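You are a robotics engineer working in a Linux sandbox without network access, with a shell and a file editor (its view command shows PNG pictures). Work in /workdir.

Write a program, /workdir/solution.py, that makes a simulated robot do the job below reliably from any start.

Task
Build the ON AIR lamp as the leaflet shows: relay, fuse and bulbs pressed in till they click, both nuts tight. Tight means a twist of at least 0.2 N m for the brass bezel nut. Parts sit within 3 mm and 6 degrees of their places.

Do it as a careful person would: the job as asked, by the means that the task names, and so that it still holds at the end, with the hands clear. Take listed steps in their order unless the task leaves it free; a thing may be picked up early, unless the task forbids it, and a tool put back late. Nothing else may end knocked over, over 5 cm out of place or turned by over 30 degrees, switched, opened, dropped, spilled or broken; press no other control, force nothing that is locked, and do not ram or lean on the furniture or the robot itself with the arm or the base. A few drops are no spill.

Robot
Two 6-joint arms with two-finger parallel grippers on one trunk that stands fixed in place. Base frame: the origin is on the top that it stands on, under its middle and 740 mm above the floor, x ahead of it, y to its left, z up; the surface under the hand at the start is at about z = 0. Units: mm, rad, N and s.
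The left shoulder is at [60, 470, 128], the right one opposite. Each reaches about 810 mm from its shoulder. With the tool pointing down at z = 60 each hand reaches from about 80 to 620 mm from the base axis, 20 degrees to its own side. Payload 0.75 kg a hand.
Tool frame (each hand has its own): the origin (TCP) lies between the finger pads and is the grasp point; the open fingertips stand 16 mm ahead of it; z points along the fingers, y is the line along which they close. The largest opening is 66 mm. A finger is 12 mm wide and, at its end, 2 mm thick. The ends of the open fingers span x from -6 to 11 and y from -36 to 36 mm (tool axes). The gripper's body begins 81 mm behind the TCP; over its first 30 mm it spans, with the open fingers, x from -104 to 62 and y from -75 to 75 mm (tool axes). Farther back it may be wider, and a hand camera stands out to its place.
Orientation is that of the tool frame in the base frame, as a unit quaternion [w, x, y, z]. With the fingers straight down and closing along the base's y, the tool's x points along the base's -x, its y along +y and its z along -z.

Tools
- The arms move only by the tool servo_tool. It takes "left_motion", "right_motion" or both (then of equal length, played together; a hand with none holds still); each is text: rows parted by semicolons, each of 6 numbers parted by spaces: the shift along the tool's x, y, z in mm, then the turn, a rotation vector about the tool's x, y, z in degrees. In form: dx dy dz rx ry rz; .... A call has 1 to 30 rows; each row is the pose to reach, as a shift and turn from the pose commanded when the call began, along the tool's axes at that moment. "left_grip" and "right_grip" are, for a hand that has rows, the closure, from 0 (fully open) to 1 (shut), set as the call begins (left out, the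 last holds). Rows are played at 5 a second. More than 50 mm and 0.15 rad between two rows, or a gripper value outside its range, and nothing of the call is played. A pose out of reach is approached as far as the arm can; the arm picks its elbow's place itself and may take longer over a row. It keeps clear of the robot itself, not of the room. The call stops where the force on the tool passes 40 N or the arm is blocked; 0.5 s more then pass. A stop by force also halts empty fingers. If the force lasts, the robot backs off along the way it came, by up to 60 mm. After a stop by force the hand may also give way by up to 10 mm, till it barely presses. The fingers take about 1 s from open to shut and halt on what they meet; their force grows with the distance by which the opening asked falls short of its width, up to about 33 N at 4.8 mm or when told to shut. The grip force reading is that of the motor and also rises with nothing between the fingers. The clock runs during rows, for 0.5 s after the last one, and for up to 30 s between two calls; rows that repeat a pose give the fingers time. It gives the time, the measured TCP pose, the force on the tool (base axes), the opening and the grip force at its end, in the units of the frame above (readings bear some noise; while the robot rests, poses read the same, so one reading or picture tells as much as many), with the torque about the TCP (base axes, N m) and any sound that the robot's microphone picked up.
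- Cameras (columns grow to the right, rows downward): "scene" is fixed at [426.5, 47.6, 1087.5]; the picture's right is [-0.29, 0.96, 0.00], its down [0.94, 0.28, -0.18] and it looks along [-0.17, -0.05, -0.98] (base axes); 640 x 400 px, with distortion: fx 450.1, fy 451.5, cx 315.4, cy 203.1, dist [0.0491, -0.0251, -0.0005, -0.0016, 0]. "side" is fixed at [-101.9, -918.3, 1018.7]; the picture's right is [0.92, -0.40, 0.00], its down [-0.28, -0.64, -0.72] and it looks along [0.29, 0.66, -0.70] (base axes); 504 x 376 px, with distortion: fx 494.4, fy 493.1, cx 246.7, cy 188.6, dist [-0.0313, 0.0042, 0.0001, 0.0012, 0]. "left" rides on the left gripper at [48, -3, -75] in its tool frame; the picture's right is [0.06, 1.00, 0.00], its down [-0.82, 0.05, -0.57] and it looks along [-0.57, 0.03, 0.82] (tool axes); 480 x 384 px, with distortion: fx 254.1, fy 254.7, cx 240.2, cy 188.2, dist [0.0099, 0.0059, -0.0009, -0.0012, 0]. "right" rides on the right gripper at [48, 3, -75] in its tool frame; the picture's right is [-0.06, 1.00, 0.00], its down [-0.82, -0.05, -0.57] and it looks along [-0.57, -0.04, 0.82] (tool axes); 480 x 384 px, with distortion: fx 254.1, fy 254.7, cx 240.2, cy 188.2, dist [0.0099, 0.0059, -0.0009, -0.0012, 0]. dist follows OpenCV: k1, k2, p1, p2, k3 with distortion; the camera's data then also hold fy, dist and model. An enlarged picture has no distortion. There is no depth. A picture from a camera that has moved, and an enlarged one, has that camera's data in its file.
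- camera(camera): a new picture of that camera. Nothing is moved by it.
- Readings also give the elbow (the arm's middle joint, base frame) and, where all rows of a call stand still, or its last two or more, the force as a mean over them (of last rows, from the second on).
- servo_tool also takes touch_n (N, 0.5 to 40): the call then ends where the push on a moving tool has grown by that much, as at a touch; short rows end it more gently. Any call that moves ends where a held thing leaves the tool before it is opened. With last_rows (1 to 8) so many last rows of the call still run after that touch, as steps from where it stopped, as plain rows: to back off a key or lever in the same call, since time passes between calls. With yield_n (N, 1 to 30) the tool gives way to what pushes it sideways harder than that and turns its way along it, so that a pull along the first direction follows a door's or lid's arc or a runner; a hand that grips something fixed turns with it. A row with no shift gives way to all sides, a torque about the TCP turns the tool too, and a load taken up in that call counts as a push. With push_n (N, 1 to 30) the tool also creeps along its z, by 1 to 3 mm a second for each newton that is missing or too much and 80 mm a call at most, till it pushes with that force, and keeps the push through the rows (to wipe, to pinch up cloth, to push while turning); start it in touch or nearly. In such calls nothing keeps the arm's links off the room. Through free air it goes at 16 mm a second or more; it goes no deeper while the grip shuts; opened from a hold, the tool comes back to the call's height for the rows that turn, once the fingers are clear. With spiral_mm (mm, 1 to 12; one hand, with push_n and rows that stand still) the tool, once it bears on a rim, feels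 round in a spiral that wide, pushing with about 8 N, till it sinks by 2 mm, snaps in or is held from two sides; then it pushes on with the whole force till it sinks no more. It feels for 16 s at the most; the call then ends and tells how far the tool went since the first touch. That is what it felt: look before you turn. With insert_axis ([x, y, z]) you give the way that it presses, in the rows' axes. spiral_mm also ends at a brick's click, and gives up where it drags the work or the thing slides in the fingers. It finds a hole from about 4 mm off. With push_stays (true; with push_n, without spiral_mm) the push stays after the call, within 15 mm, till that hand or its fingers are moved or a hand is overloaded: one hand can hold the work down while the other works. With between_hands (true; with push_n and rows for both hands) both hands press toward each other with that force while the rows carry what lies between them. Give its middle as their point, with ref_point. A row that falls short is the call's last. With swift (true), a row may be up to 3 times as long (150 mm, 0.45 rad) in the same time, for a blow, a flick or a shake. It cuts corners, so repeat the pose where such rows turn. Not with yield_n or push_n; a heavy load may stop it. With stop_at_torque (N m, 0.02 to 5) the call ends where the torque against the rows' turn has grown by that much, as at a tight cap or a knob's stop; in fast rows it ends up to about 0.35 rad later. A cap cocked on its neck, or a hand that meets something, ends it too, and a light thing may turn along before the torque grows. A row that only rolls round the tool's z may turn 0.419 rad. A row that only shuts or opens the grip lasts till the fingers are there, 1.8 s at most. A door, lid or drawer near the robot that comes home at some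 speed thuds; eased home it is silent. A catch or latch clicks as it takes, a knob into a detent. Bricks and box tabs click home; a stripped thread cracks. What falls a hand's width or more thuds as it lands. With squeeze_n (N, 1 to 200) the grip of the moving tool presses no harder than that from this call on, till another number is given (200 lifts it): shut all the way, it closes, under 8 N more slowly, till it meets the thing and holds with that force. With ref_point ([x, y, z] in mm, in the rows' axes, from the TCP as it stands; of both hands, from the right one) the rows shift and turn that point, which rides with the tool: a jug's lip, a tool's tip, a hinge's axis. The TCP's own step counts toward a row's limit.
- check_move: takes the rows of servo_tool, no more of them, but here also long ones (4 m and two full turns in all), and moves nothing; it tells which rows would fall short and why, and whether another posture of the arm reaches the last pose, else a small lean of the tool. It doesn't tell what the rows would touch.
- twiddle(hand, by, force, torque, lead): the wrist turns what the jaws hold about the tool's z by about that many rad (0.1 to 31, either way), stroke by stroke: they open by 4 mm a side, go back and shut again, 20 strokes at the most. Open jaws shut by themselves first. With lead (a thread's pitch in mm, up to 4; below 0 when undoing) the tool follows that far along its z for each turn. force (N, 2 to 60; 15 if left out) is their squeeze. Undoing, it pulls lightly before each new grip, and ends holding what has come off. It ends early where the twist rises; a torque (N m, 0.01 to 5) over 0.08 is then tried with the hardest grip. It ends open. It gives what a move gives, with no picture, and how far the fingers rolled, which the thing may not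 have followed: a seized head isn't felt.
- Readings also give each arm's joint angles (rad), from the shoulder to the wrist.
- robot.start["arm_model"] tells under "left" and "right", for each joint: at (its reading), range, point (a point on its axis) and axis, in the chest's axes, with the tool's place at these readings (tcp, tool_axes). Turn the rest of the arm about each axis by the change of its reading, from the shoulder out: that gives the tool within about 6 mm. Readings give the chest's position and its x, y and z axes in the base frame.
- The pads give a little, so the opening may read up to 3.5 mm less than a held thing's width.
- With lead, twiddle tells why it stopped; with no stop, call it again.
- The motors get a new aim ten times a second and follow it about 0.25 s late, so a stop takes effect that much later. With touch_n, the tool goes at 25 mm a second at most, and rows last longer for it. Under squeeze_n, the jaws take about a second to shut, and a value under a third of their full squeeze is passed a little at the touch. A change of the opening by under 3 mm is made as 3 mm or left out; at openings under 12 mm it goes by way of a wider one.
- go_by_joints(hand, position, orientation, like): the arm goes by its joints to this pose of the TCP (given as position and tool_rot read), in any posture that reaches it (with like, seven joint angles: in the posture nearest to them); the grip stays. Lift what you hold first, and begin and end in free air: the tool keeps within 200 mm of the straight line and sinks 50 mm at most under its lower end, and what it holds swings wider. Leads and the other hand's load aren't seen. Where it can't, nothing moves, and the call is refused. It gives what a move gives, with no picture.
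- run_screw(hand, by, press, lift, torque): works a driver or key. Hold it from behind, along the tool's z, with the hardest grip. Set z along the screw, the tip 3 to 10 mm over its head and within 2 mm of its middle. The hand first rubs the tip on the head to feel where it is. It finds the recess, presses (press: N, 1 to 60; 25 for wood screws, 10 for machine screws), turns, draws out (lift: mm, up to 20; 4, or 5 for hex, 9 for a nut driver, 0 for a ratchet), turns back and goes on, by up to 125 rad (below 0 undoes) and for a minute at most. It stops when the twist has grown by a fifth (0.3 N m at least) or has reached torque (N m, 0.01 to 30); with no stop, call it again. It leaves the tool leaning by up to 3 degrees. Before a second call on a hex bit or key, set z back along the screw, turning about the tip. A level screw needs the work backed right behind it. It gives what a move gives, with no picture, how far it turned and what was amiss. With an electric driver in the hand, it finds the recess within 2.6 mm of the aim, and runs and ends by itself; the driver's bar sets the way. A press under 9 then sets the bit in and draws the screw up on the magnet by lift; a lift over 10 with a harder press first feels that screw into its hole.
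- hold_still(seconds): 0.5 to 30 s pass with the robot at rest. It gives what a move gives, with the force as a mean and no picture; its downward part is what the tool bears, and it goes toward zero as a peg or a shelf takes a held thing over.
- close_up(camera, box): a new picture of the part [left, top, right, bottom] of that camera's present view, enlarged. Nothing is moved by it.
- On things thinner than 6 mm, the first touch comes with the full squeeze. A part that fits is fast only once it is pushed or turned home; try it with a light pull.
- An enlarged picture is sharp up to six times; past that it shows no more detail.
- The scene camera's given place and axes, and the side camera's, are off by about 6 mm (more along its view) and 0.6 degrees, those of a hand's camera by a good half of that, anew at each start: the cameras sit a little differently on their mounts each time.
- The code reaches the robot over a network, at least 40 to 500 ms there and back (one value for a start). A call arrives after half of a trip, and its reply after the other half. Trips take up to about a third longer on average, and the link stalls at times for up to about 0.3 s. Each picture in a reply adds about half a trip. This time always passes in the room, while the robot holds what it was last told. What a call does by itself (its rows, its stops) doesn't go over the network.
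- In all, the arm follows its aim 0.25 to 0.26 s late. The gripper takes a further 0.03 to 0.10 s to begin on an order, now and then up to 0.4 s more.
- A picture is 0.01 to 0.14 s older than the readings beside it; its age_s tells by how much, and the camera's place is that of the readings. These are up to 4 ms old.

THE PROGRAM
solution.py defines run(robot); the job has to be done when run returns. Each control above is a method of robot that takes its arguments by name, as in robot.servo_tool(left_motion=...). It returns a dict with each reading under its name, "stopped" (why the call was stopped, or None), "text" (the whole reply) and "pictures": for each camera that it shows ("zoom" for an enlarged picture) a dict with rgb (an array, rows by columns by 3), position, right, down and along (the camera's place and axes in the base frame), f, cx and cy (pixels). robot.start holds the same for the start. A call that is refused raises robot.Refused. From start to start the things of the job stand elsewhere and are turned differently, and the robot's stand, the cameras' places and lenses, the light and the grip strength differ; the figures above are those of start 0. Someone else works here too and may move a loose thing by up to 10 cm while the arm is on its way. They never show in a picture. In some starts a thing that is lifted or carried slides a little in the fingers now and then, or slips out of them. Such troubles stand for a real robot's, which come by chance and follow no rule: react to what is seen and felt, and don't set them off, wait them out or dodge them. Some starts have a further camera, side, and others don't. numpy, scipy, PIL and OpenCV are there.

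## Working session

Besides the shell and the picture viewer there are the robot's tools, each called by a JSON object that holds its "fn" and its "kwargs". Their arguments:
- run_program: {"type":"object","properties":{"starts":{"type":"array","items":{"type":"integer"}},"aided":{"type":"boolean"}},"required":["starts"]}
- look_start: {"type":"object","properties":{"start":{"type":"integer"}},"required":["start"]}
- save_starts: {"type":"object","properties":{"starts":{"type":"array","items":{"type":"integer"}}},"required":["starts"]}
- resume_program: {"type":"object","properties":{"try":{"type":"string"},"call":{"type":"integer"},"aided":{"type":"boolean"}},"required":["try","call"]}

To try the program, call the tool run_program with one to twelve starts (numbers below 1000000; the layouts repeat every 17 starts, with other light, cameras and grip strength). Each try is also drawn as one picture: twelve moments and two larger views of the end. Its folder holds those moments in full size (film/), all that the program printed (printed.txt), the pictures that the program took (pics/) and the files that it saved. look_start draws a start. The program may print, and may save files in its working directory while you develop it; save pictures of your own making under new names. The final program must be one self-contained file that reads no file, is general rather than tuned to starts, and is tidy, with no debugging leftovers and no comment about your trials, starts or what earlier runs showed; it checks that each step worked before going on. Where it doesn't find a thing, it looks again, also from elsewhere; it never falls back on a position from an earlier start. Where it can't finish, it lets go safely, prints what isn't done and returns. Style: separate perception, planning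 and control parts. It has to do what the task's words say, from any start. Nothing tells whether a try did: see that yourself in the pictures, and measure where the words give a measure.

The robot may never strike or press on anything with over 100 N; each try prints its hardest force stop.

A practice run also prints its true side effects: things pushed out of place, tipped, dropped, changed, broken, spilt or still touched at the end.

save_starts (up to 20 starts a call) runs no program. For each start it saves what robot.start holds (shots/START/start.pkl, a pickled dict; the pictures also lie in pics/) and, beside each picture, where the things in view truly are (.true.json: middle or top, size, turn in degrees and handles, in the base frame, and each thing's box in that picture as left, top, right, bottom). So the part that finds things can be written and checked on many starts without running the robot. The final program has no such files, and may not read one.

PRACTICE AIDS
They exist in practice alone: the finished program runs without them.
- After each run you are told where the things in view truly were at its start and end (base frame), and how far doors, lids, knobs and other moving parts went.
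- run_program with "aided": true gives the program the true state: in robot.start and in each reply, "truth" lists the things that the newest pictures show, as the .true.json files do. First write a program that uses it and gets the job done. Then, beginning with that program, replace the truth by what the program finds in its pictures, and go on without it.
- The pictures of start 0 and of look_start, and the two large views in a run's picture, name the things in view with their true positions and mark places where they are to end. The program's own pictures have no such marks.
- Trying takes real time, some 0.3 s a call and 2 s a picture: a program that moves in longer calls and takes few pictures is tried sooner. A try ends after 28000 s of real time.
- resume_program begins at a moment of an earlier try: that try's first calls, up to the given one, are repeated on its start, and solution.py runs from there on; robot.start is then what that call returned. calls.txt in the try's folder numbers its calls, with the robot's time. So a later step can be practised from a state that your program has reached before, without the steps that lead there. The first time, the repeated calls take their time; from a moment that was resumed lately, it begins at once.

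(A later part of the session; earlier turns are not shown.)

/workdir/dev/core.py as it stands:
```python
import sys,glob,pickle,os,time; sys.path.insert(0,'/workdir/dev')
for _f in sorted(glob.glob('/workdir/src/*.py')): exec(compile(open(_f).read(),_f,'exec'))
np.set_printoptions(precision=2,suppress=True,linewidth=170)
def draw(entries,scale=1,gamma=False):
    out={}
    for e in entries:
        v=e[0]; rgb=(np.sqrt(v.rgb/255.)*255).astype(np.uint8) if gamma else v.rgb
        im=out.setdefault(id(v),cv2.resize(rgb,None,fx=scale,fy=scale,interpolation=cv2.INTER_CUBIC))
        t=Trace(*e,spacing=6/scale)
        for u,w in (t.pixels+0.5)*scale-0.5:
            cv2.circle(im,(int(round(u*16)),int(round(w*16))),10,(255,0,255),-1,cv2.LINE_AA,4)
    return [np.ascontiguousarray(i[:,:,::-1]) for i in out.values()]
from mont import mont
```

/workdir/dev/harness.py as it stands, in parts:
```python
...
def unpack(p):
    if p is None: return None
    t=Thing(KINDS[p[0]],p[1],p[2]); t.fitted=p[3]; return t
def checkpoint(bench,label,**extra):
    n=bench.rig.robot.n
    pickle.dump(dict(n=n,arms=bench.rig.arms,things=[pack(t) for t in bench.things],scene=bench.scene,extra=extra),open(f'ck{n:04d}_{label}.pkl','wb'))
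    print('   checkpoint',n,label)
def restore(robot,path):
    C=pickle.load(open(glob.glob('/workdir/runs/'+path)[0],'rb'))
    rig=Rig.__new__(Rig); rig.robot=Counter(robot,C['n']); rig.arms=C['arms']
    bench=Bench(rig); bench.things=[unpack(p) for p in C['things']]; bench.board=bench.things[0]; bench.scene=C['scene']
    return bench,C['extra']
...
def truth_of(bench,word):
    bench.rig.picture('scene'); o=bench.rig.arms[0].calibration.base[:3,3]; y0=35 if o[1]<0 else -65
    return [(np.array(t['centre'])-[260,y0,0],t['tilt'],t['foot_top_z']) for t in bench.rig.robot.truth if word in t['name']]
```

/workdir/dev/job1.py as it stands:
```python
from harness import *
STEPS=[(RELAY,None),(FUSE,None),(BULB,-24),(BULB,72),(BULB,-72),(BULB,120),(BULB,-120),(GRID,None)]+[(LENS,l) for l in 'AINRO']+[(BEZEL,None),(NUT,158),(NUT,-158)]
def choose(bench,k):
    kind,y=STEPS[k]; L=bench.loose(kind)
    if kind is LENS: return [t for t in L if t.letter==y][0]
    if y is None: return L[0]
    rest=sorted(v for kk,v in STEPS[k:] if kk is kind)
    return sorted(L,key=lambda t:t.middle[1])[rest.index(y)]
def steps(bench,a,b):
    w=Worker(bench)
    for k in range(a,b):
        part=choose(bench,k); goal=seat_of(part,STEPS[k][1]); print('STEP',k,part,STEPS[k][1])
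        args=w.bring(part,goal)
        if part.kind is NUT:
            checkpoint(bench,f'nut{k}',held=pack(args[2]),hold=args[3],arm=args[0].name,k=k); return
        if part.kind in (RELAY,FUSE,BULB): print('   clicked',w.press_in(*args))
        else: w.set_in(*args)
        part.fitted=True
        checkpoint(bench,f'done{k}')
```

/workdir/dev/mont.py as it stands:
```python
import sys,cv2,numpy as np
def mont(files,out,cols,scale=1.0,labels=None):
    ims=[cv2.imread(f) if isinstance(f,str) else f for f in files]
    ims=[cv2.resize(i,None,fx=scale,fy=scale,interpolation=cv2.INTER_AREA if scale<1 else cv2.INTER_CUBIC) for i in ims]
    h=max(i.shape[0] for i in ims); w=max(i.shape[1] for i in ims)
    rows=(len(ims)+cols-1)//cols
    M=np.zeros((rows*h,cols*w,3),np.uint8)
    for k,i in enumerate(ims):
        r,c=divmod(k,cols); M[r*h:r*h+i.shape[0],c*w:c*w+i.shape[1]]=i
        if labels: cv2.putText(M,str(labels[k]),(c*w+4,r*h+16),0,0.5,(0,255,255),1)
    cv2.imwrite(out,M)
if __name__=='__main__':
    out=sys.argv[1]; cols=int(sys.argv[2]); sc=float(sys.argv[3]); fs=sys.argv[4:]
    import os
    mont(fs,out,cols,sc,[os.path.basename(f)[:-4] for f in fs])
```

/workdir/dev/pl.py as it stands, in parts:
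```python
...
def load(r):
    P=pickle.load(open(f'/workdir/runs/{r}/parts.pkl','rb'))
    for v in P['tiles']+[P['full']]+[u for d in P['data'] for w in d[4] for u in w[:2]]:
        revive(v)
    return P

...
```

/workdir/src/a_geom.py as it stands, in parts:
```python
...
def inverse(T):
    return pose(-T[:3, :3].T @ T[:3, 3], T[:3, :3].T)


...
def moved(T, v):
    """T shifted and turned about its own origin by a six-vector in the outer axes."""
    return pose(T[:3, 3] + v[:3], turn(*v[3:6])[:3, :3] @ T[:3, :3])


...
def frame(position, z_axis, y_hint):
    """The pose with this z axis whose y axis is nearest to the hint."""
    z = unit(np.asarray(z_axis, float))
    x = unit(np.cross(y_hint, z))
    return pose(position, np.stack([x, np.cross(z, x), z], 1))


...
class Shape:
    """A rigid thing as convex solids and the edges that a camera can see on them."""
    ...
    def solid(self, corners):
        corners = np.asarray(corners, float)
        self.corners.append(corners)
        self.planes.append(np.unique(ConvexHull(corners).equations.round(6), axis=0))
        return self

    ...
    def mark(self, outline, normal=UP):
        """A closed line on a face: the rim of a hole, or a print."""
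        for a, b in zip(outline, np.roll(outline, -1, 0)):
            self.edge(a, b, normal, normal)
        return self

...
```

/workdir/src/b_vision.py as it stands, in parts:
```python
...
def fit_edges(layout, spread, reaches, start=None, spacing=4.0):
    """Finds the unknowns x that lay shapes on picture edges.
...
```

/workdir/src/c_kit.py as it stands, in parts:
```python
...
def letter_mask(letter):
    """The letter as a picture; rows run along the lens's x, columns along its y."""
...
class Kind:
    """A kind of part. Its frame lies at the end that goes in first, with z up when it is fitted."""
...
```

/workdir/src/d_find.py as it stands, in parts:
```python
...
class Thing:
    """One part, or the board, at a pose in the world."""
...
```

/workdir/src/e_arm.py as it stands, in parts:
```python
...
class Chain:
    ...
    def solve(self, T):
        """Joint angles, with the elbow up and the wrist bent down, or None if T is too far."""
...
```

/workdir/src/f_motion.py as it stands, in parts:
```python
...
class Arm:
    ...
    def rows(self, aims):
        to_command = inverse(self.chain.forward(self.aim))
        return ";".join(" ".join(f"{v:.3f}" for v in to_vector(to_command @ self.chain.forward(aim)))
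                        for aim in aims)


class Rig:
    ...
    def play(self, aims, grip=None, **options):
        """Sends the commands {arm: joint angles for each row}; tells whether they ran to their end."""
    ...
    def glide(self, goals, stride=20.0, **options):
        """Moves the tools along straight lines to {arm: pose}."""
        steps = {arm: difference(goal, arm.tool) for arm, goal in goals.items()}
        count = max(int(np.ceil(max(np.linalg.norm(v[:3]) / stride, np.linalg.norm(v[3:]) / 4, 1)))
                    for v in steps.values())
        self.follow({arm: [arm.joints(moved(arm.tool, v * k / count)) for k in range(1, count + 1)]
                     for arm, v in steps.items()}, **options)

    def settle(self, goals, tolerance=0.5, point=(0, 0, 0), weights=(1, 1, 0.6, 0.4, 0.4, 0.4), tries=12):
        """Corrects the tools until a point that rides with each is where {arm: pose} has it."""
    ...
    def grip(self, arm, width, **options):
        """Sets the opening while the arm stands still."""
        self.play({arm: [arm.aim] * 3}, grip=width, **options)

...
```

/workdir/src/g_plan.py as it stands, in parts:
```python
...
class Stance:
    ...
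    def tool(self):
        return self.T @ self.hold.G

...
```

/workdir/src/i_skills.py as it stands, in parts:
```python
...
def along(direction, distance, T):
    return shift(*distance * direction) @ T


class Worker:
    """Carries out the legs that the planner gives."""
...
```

```bash
cd /workdir; python - <<'E'
import sys; sys.path.insert(0,'dev')
from core import *
S=pickle.load(open('/workdir/shots/1/start.pkl','rb'))
for n in ('left','right'):
    a=Arm(n,S); print(n,a.chain.sense,np.degrees(a.chain.limits).T)
import json
for s in (0,1,5):
    T=json.load(open(glob.glob(f'/workdir/shots/{s}/pics/*scene.true.json')[0]))
    T=T['things'] if isinstance(T,dict) else T
    print(s,[ (t['name'],t['centre'],t.get('size')) for t in T if not any(w in t['name'] for w in ('lens','bulb','nut','fuse','relay'))])
E
cat > solution.py <<'E'
import sys; sys.path.insert(0,'/workdir/dev')
from job1 import *
def run(robot):
    bench,X=restore(robot,'023_start1/ck0625*'); w=Worker(bench); rig=bench.rig
    arm=[a for a in rig.arms if a.name==X['arm']][0]; held=unpack(X['held']); hold=X['hold']
    def state(l):
        T=truth_of(bench,'nut'); tt=[(t['name'][:8],t['centre'],t.get('turn_deg',t.get('turn'))) for t in rig.robot.truth if 'bezel' in t['name'] and t['centre'][2]>60]
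        print(l,'tool',arm.tool[:3,3]-(0,158,0),'tilt',np.degrees(arm.tool[:2,2]),'q5 %.1f lag %.2f'%(np.degrees(arm.q[5]),np.degrees(arm.aim-arm.q)[5]),arm.force,arm.torque,arm.width,T[-1][2],tt)
    state('dipped'); print(rig.robot.truth[0])
    rig.glide({arm:along(UP,-4.5,arm.tool)},stride=2,free=False); state('down')
    rig.grip(arm,33); state('open')
    s=arm.chain.sense; lo,hi=-s*np.radians(165),s*np.radians(165)
    def roll(goal,step=0.4,**o):
        n=int(np.ceil(abs(goal-arm.aim[5])/step)); rows=[np.r_[arm.aim[:5],arm.aim[5]+(goal-arm.aim[5])*k/n] for k in range(1,n+1)]
        return rig.play({arm:rows+rows[-1:]*2},**o)
    T=frame((0,158,79.5+FINGERTIP),-UP,arm.tool[:3,1])
    rig.glide({arm:T},stride=3,free=False); print(rig.settle({arm:T},0.4,(0,0,12),(1,1,0.5,0.5,0.5,0))); state('settled')
    for k in range(9):
        roll(lo); rig.grip(arm,0,squeeze_n=10)
        roll(hi); state('stroke%d'%k)
        if abs(arm.torque[2])>0.12: break
        rig.grip(arm,33)
    rig.grip(arm,33); roll(0); state('back')
    checkpoint(bench,'rundown',arm=arm.name)
E
```

```text
left -1.0 [[-175. -104.    2. -175. -105. -175.]
 [ 175.   70.  178.  175.  126.  175.]]
right 1.0 [[-175. -104.    2. -175. -105. -175.]
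 [ 175.   70.  178.  175.  126.  175.]]
0 [('white reflector grid', [370.0, -65.0, 32.0], [340.0, 58.0, 43.0]), ('black lamp bezel', [463.0, -65.0, 22.0], [344.0, 58.0, 8.0])]
1 [('white reflector grid', [370.0, 35.0, 32.0], [340.0, 58.0, 43.0]), ('black lamp bezel', [463.0, 35.0, 22.0], [344.0, 58.0, 8.0])]
5 [('white reflector grid', [351.0, 68.0, 32.0], [340.0, 58.0, 43.0]), ('black lamp bezel', [463.0, 35.0, 22.0], [344.0, 58.0, 8.0])]
```

{"fn": "resume_program", "kwargs": {"try": "023_start1", "call": 625, "aided": true}}

```text
start 1: the program ran to its end; ended at 1577 s after 49 calls; force stops 0; side effects: none; picture: runs/024_start1/film.png
truly, at the start (base frame, mm): white reflector grid middle [370.0, 35.0, 32.0], turned -90.0 degrees; red letter lens middle [170.0, -60.0, 17.0], turned -38.0 degrees; red letter lens middle [230.0, -377.0, 17.0], turned 88.0 degrees; red letter lens middle [147.0, 274.0, 11.0], turned 120.0 degrees; red letter lens middle [453.0, 473.0, 11.0], turned -68.0 degrees; red letter lens middle [282.0, 366.0, 21.0], turned -115.0 degrees; black lamp bezel middle [463.0, 35.0, 22.0], turned -90.0 degrees; blue tally relay middle [323.0, 259.0, 19.0], turned -18.0 degrees; orange fuse carrier middle [296.0, -186.0, 17.0], turned 136.0 degrees; push-in bulb middle [477.0, 261.0, 19.0], turned -60.0 degrees; push-in bulb middle [381.0, 459.0, 9.0], turned 60.0 degrees; push-in bulb middle [318.0, 460.0, 9.0], turned -122.0 degrees; push-in bulb middle [307.0, -274.0, 19.0], turned -61.0 degrees; push-in bulb middle [339.0, -359.0, 19.0], turned -146.0 degrees; brass bezel nut middle [504.0, -340.0, 17.0], turned 21.0 degrees; brass bezel nut middle [379.0, -269.0, 17.0], turned 25.0 degrees
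truly, at the end (base frame, mm): white reflector grid middle [260.0, 36.0, 48.0], turned -90.0 degrees; red letter lens middle [260.0, 155.0, 71.0], turned -90.0 degrees; red letter lens middle [260.0, 107.0, 71.0], turned -90.0 degrees; red letter lens middle [260.0, 12.0, 71.0], turned -90.0 degrees; red letter lens middle [261.0, -36.0, 71.0], turned 90.0 degrees; red letter lens middle [260.0, -85.0, 71.0], turned -90.0 degrees; black lamp bezel middle [260.0, 35.0, 73.0], turned -90.0 degrees; blue tally relay middle [271.0, 60.0, 39.0], turned 91.0 degrees; brass bezel nut middle [505.0, -340.0, 17.0], turned 21.0 degrees; brass bezel nut middle [258.0, 194.0, 83.0], turned -70.0 degrees; lamp chassis middle [259.0, 36.0, 51.0], turned -89.0 degrees; teal t-shirt middle [319.0, -534.0, 36.0], its own corners (two of the hem, then the upper outer ends) [[395.0, -537.0, 1.0], [312.0, -563.0, 2.0], [292.0, -445.0, 10.0], [374.0, -600.0, 1.0]], the middle of its top edge [236.0, -476.0, 2.0], 17% lying open; green parts board middle [345.0, 35.0, 12.0], turned -90.0 degrees; lamp leaflet middle [620.0, 35.0, 133.0], turned -90.0 degrees
260.0, 194.0, 93.0], None)]
{'name': 'white reflector grid', 'centre': [260.0, 35.0, 48.0], 'size': [340.0, 58.0, 43.0], 'yaw': -90.0, 'tilt': 0, 'foot_top_z': [26.0, 69.0]}
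down tool [ -1.17   1.02 101.46] tilt [-1.14  1.62] q5 9.5 lag -0.05 [-2.5  1.5  8.6] [-0.05  0.04  0.03] 23.1 [83.0, 96.0] [('black la', [260.0, 34.0, 73.0], None), ('brass be', [261.0, 193.0, 89.0], None)]
open tool [ -1.08   0.98 101.45] tilt [-1.13  1.6 ] q5 9.5 lag -0.05 [ 2.3 -2.5 -0.8] [0.08 0.14 0.02] 33.3 [83.0, 96.0] [('black la', [260.0, 34.0, 73.0], None), ('brass be', [261.0, 193.0, 89.0], None)]
0.4160603530865283
settled tool [ 0.41  0.01 95.94] tilt [-0.05  0.13] q5 9.2 lag 0.10 [ 0.9 -0.7  0.6] [0.17 0.1  0.01] 33.3 [83.0, 96.0] [('black la', [260.0, 34.0, 73.0], None), ('brass be', [261.0, 193.0, 89.0], None)]
stroke0 tool [-0.04  0.28 95.72] tilt [-0.26  0.05] q5 -164.7 lag -0.29 [-1.6  1.3  1.8] [0.25 0.01 0.02] 23.4 [82.0, 95.0] [('black la', [261.0, 34.0, 73.0], None), ('brass be', [261.0, 193.0, 89.0], None)]
stroke1 tool [ 0.26 -0.56 95.76] tilt [-0.03 -0.09] q5 -164.5 lag -0.52 [ 0.2  0.  -0.1] [0.08 0.12 0.05] 23.7 [81.0, 94.0] [('black la', [260.0, 34.0, 73.0], None), ('brass be', [260.0, 193.0, 88.0], None)]
stroke2 tool [ 0.19 -0.39 95.58] tilt [-0.05 -0.05] q5 -164.5 lag -0.52 [0.  0.1 0.4] [0.05 0.05 0.08] 23.7 [80.0, 93.0] [('black la', [260.0, 34.0, 73.0], None), ('brass be', [260.0, 193.0, 87.0], None)]
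stroke3 tool [ 0.13 -0.69 95.5 ] tilt [ 0.04 -0.04] q5 -164.3 lag -0.70 [ 0.6 -1.8  0.1] [0.06 0.05 0.01] 23.7 [79.0, 93.0] [('black la', [260.0, 35.0, 73.0], None), ('brass be', [259.0, 193.0, 86.0], None)]
stroke4 tool [-0.24 -0.4  95.44] tilt [-0.15 -0.09] q5 -164.6 lag -0.40 [-2.9  2.8  0.5] [-0.21 -0.08  0.07] 23.7 [79.0, 92.0] [('black la', [260.0, 34.0, 73.0], None), ('brass be', [259.0, 193.0, 85.0], None)]
stroke5 tool [-0.05 -0.41 95.42] tilt [-0.17 -0.1 ] q5 -164.8 lag -0.22 [-0.4  0.6  0. ] [0.08 0.1  0.08] 23.7 [78.0, 91.0] [('black la', [260.0, 34.0, 73.0], None), ('brass be', [259.0, 193.0, 84.0], None)]
stroke6 tool [ 2.17 -2.88 96.76] tilt [ 0.3  -0.71] q5 -164.2 lag -0.80 [ 2.5 -3.1 -0.5] [-0.11 -0.03  0.17] 23.1 [77.0, 90.0] [('black la', [260.0, 35.0, 73.0], None), ('brass be', [258.0, 194.0, 83.0], None)]
back tool [ 0.2   0.02 95.68] tilt [-0.08  0.04] q5 0.0 lag -0.00 [-1.2  2.  -1.3] [-0.05  0.05  0.01] 33.3 [77.0, 90.0] [('black la', [260.0, 35.0, 73.0], None), ('brass be', [258.0, 194.0, 83.0], None)]
   checkpoint 674 rundown
```

```bash
cd /workdir; cat > solution.py <<'E'
import sys; sys.path.insert(0,'/workdir/dev')
from job1 import *
def run(robot):
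    bench,X=restore(robot,'024_start1/ck0674*'); w=Worker(bench); rig=bench.rig
    arm=[a for a in rig.arms if a.name==X['arm']][0]
    def state(l,tr=False):
        tt=''
        if tr:
            truth_of(bench,'nut'); tt=[(t['centre'],t['yaw']) for t in rig.robot.truth if ('bezel' in t['name'] or 'chassis' in t['name']) and t['centre'][2]>40]
        print(l,'q5 %.1f lag %.2f tz %.2f'%(np.degrees(arm.q[5]),np.degrees(arm.aim-arm.q)[5],arm.torque[2]),(arm.tool[:2,3]-(0,158)).round(1),arm.width,tt)
    s=arm.chain.sense
    def roll(by,step=0.4,**o):
        goal=arm.aim[5]+s*np.radians(by)
        n=int(np.ceil(abs(goal-arm.aim[5])/step)); rows=[np.r_[arm.aim[:5],arm.aim[5]+(goal-arm.aim[5])*k/n] for k in range(1,n+1)]
        return rig.play({arm:rows+rows[-1:]*3},**o)
    rig.grip(arm,0,squeeze_n=200); state('gripped',1)
    for k in range(4): roll(-1); state('undo')
    roll(-36,0.1); state('undone',1)
    roll(24,0.1); state('fwd',1)
    for k in range(26):
        roll(2); state('step',k%3==2)
    roll(-3); state('relax',1)
E
```

```text
(no output)
```

{"fn": "resume_program", "kwargs": {"try": "024_start1", "call": 674, "aided": true}}

```text
start 1: the program ran to its end; ended at 1646 s after 46 calls; force stops 0; side effects: oa nut1 is still touched; picture: runs/025_start1/film.png
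truly, at the start (base frame, mm): white reflector grid middle [370.0, 35.0, 32.0], turned -90.0 degrees; red letter lens middle [170.0, -60.0, 17.0], turned -38.0 degrees; red letter lens middle [230.0, -377.0, 17.0], turned 88.0 degrees; red letter lens middle [147.0, 274.0, 11.0], turned 120.0 degrees; red letter lens middle [453.0, 473.0, 11.0], turned -68.0 degrees; red letter lens middle [282.0, 366.0, 21.0], turned -115.0 degrees; black lamp bezel middle [463.0, 35.0, 22.0], turned -90.0 degrees; blue tally relay middle [323.0, 259.0, 19.0], turned -18.0 degrees; orange fuse carrier middle [296.0, -186.0, 17.0], turned 136.0 degrees; push-in bulb middle [477.0, 261.0, 19.0], turned -60.0 degrees; push-in bulb middle [381.0, 459.0, 9.0], turned 60.0 degrees; push-in bulb middle [318.0, 460.0, 9.0], turned -122.0 degrees; push-in bulb middle [307.0, -274.0, 19.0], turned -61.0 degrees; push-in bulb middle [339.0, -359.0, 19.0], turned -146.0 degrees; brass bezel nut middle [504.0, -340.0, 17.0], turned 21.0 degrees; brass bezel nut middle [379.0, -269.0, 17.0], turned 25.0 degrees
truly, at the end (base frame, mm): white reflector grid middle [260.0, 36.0, 48.0], turned -90.0 degrees; red letter lens middle [260.0, 155.0, 71.0], turned -90.0 degrees; red letter lens middle [260.0, 107.0, 71.0], turned -90.0 degrees; red letter lens middle [261.0, 11.0, 71.0], turned -90.0 degrees; red letter lens middle [261.0, -37.0, 71.0], turned 90.0 degrees; red letter lens middle [260.0, -85.0, 71.0], turned -90.0 degrees; black lamp bezel middle [260.0, 35.0, 73.0], turned -90.0 degrees; brass bezel nut middle [505.0, -340.0, 17.0], turned 21.0 degrees; brass bezel nut middle [258.0, 194.0, 83.0], turned -96.0 degrees; lamp chassis middle [260.0, 36.0, 51.0], turned -90.0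 degrees; teal t-shirt middle [319.0, -534.0, 36.0], its own corners (two of the hem, then the upper outer ends) [[395.0, -537.0, 1.0], [312.0, -563.0, 2.0], [292.0, -445.0, 10.0], [374.0, -600.0, 1.0]], the middle of its top edge [236.0, -476.0, 2.0], 17% lying open; green parts board middle [346.0, 35.0, 12.0], turned -90.0 degrees; lamp leaflet middle [620.0, 35.0, 133.0], turned -90.0 degrees
.06 [-0.7 -0.8] 23.4 
undo q5 4.0 lag -0.00 tz 0.04 [-0.7 -0.8] 23.4 
undone q5 39.9 lag 0.12 tz 0.00 [-0.3  0.4] 22.9 [([260.0, 35.0, 73.0], -90.0), ([258.0, 194.0, 84.0], -37.0), ([259.0, 36.0, 51.0], -89.0)]
fwd q5 17.1 lag -1.08 tz 0.10 [-0.4 -0.3] 22.9 [([260.0, 35.0, 73.0], -90.0), ([258.0, 194.0, 84.0], -60.0), ([259.0, 36.0, 51.0], -89.0)]
step q5 15.2 lag -1.20 tz 0.12 [-0.3 -0.3] 22.9 
step q5 13.3 lag -1.30 tz 0.12 [-0.4 -0.4] 22.9 
step q5 11.5 lag -1.51 tz 0.18 [-0.5 -0.3] 22.9 [([260.0, 35.0, 73.0], -90.0), ([258.0, 194.0, 83.0], -66.0), ([259.0, 36.0, 51.0], -89.0)]
step q5 9.7 lag -1.70 tz 0.23 [-0.6 -0.4] 22.9 
step q5 7.5 lag -1.52 tz 0.19 [-0.7 -0.4] 22.9 
step q5 6.0 lag -2.02 tz 0.25 [-0.8 -0.5] 22.9 [([260.0, 35.0, 73.0], -90.0), ([258.0, 194.0, 83.0], -71.0), ([260.0, 36.0, 51.0], -89.0)]
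step q5 4.1 lag -2.13 tz 0.24 [-0.9 -0.6] 22.9 
step q5 2.3 lag -2.30 tz 0.30 [-0.9 -0.6] 22.9 
step q5 0.2 lag -2.18 tz 0.32 [-0.9 -0.7] 22.9 [([260.0, 35.0, 73.0], -90.0), ([258.0, 194.0, 83.0], -77.0), ([260.0, 36.0, 51.0], -89.0)]
step q5 -1.5 lag -2.51 tz 0.32 [-0.9 -0.7] 22.9 
step q5 -3.3 lag -2.67 tz 0.38 [-1.1 -0.8] 22.9 
step q5 -5.4 lag -2.62 tz 0.40 [-1.1 -0.8] 23.1 [([260.0, 35.0, 73.0], -90.0), ([258.0, 194.0, 83.0], -82.0), ([260.0, 36.0, 51.0], -89.0)]
step q5 -7.0 lag -3.00 tz 0.41 [-1.1 -0.9] 23.1 
step q5 -8.9 lag -3.12 tz 0.40 [-1.1 -0.6] 23.1 
step q5 -10.7 lag -3.29 tz 0.46 [-1.1 -0.6] 23.1 [([260.0, 35.0, 73.0], -90.0), ([258.0, 194.0, 83.0], -86.0), ([260.0, 36.0, 51.0], -89.0)]
step q5 -12.5 lag -3.50 tz 0.50 [-1.2 -0.7] 23.1 
step q5 -14.4 lag -3.60 tz 0.52 [-1.3 -0.7] 23.1 
step q5 -16.3 lag -3.74 tz 0.55 [-1.4 -0.5] 23.4 [([260.0, 35.0, 73.0], -90.0), ([258.0, 194.0, 83.0], -90.0), ([260.0, 36.0, 51.0], -89.0)]
step q5 -18.2 lag -3.79 tz 0.60 [-1.4 -0.4] 23.4 
step q5 -20.8 lag -3.19 tz 0.50 [-1.7 -0.1] 23.7 
step q5 -22.2 lag -3.83 tz 0.61 [-1.7 -0.1] 23.7 [([260.0, 35.0, 73.0], -90.0), ([258.0, 194.0, 83.0], -93.0), ([260.0, 36.0, 51.0], -89.0)]
step q5 -24.3 lag -3.72 tz 0.62 [-1.8  0.3] 23.9 
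step q5 -26.4 lag -3.60 tz 0.63 [-1.8  0.4] 23.9 
step q5 -27.8 lag -4.21 tz 0.60 [-1.7  0.4] 24.2 [([260.0, 35.0, 73.0], -90.0), ([258.0, 194.0, 83.0], -95.0), ([260.0, 36.0, 51.0], -90.0)]
step q5 -30.8 lag -3.18 tz 0.45 [-1.8  0.9] 24.2 
step q5 -32.4 lag -3.62 tz 0.54 [-1.9  1.2] 24.4 
relax q5 -32.3 lag -0.69 tz 0.10 [-1.9  1.2] 24.4 [([260.0, 35.0, 73.0], -90.0), ([258.0, 194.0, 83.0], -96.0), ([260.0, 36.0, 51.0], -90.0)]
```

```bash
cd /workdir; python dev/mont.py /tmp/m.png 3 1.0 runs/021_start1/fit0{44,45,46,51,56,57}a.jpg
```

```text
(no output)
```

View /tmp/m.png

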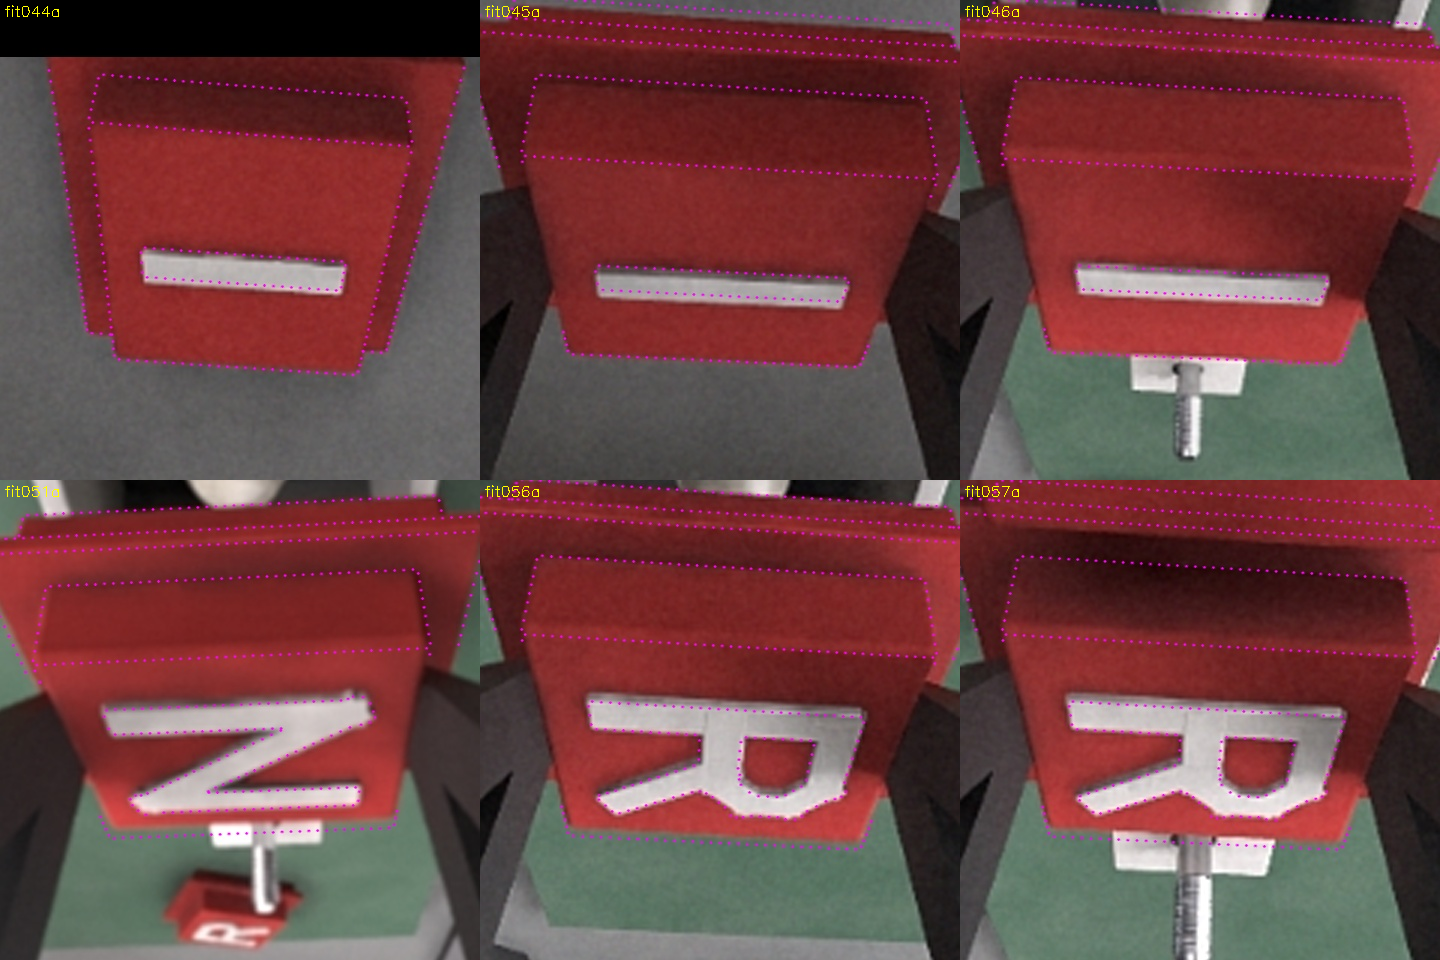

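```bash
cd /workdir; cat > dev/lensfit.py <<'E'
from core import *
D=[]
for f in sorted(glob.glob('/workdir/runs/021_start1/fit*.pkl')):
    label,name,letter,B,F,vs,axes=pickle.load(open(f,'rb'))
    if name!='lens': continue
    for v in vs:
        v.tone=cv2.GaussianBlur(np.sqrt(v.rgb.astype(np.float32)+4),(0,0),0.7)
        scr=[]
        for corners,T in v.screens:
            s=Shape()
            for c in corners: s.solid(c)
            scr.append(Thing(Kind('f',s,1,0),T))
        v.screens=scr
    D.append((label,letter,F,vs))
C={l:[cv2.approxPolyDP(c,5,True)[:,0,::-1]/FACE_SCALE-FACE_HALF for c in cv2.findContours(letter_mask(l),cv2.RETR_LIST,cv2.CHAIN_APPROX_NONE)[0]] for l in STROKES}
P0=np.array([24,21,7,27.5,23.5,9.4,20.8,18.8,21,1.0])
@functools.lru_cache(None)
def shape(l,p):
    s=Shape().box(p[0],p[1],0,p[2]).box(p[3],p[4],p[2],p[5]).box(p[6],p[7],p[5],p[8])
    for o in C[l]: s.mark(np.c_[o,np.full(len(o),p[8]+p[9])])
    return s
# alternate: poses, then joint gauss-newton on dims with poses marginalised
P=P0.copy(); Ts=[d[2] for d in D]
for it in range(4):
    H=np.eye(10)/1.0**2; g=H@(P0-P); sup=[]
    for k,(label,l,F,vs) in enumerate(D):
        def layout(x,k=k):
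            T=moved(Ts[k],x[:6]); s=shape(l,tuple(np.round(P+x[6:],4)))
            return [(v,s,inverse(v.T)@T,[(t.shape,inverse(v.T)@t.T) for t in v.screens]) for v in vs]
        sp=np.r_[1,1,0.6,1.5,1.5,1.5,np.full(10,0.5)]
        fit=fit_edges(layout,sp,(3,2,2),spacing=3); Ts[k]=moved(Ts[k],fit.x[:6]); sup.append(fit.support)
        I=np.linalg.inv(fit.covariance[6:,6:]); H+=I-np.eye(10)*4; g+=I@fit.x[6:]
    P=P+np.linalg.solve(H,g); print(P,np.sqrt(np.diag(np.linalg.inv(H))),np.mean(sup),flush=True)
E
cd dev; time python lensfit.py
```

```text
[24.12 20.65  6.74 27.42 23.42  9.35 20.76 18.62 20.66  1.24] [0.18 0.13 0.16 0.04 0.04 0.15 0.04 0.04 0.14 0.06] 0.8708454091097932
[24.32 20.61  6.72 27.42 23.4   9.45 20.76 18.6  20.61  1.38] [0.17 0.13 0.16 0.04 0.04 0.15 0.04 0.03 0.14 0.05] 0.881320472152945
[24.32 20.65  6.65 27.41 23.39  9.41 20.77 18.6  20.52  1.43] [0.13 0.13 0.16 0.04 0.04 0.14 0.04 0.03 0.14 0.05] 0.8782621429679903
[24.31 20.67  6.65 27.41 23.39  9.4  20.77 18.62 20.45  1.49] [0.13 0.13 0.16 0.04 0.04 0.14 0.04 0.03 0.13 0.05] 0.8807096310509119
real	0m8.033s
user	0m7.820s
sys	0m0.319s
```

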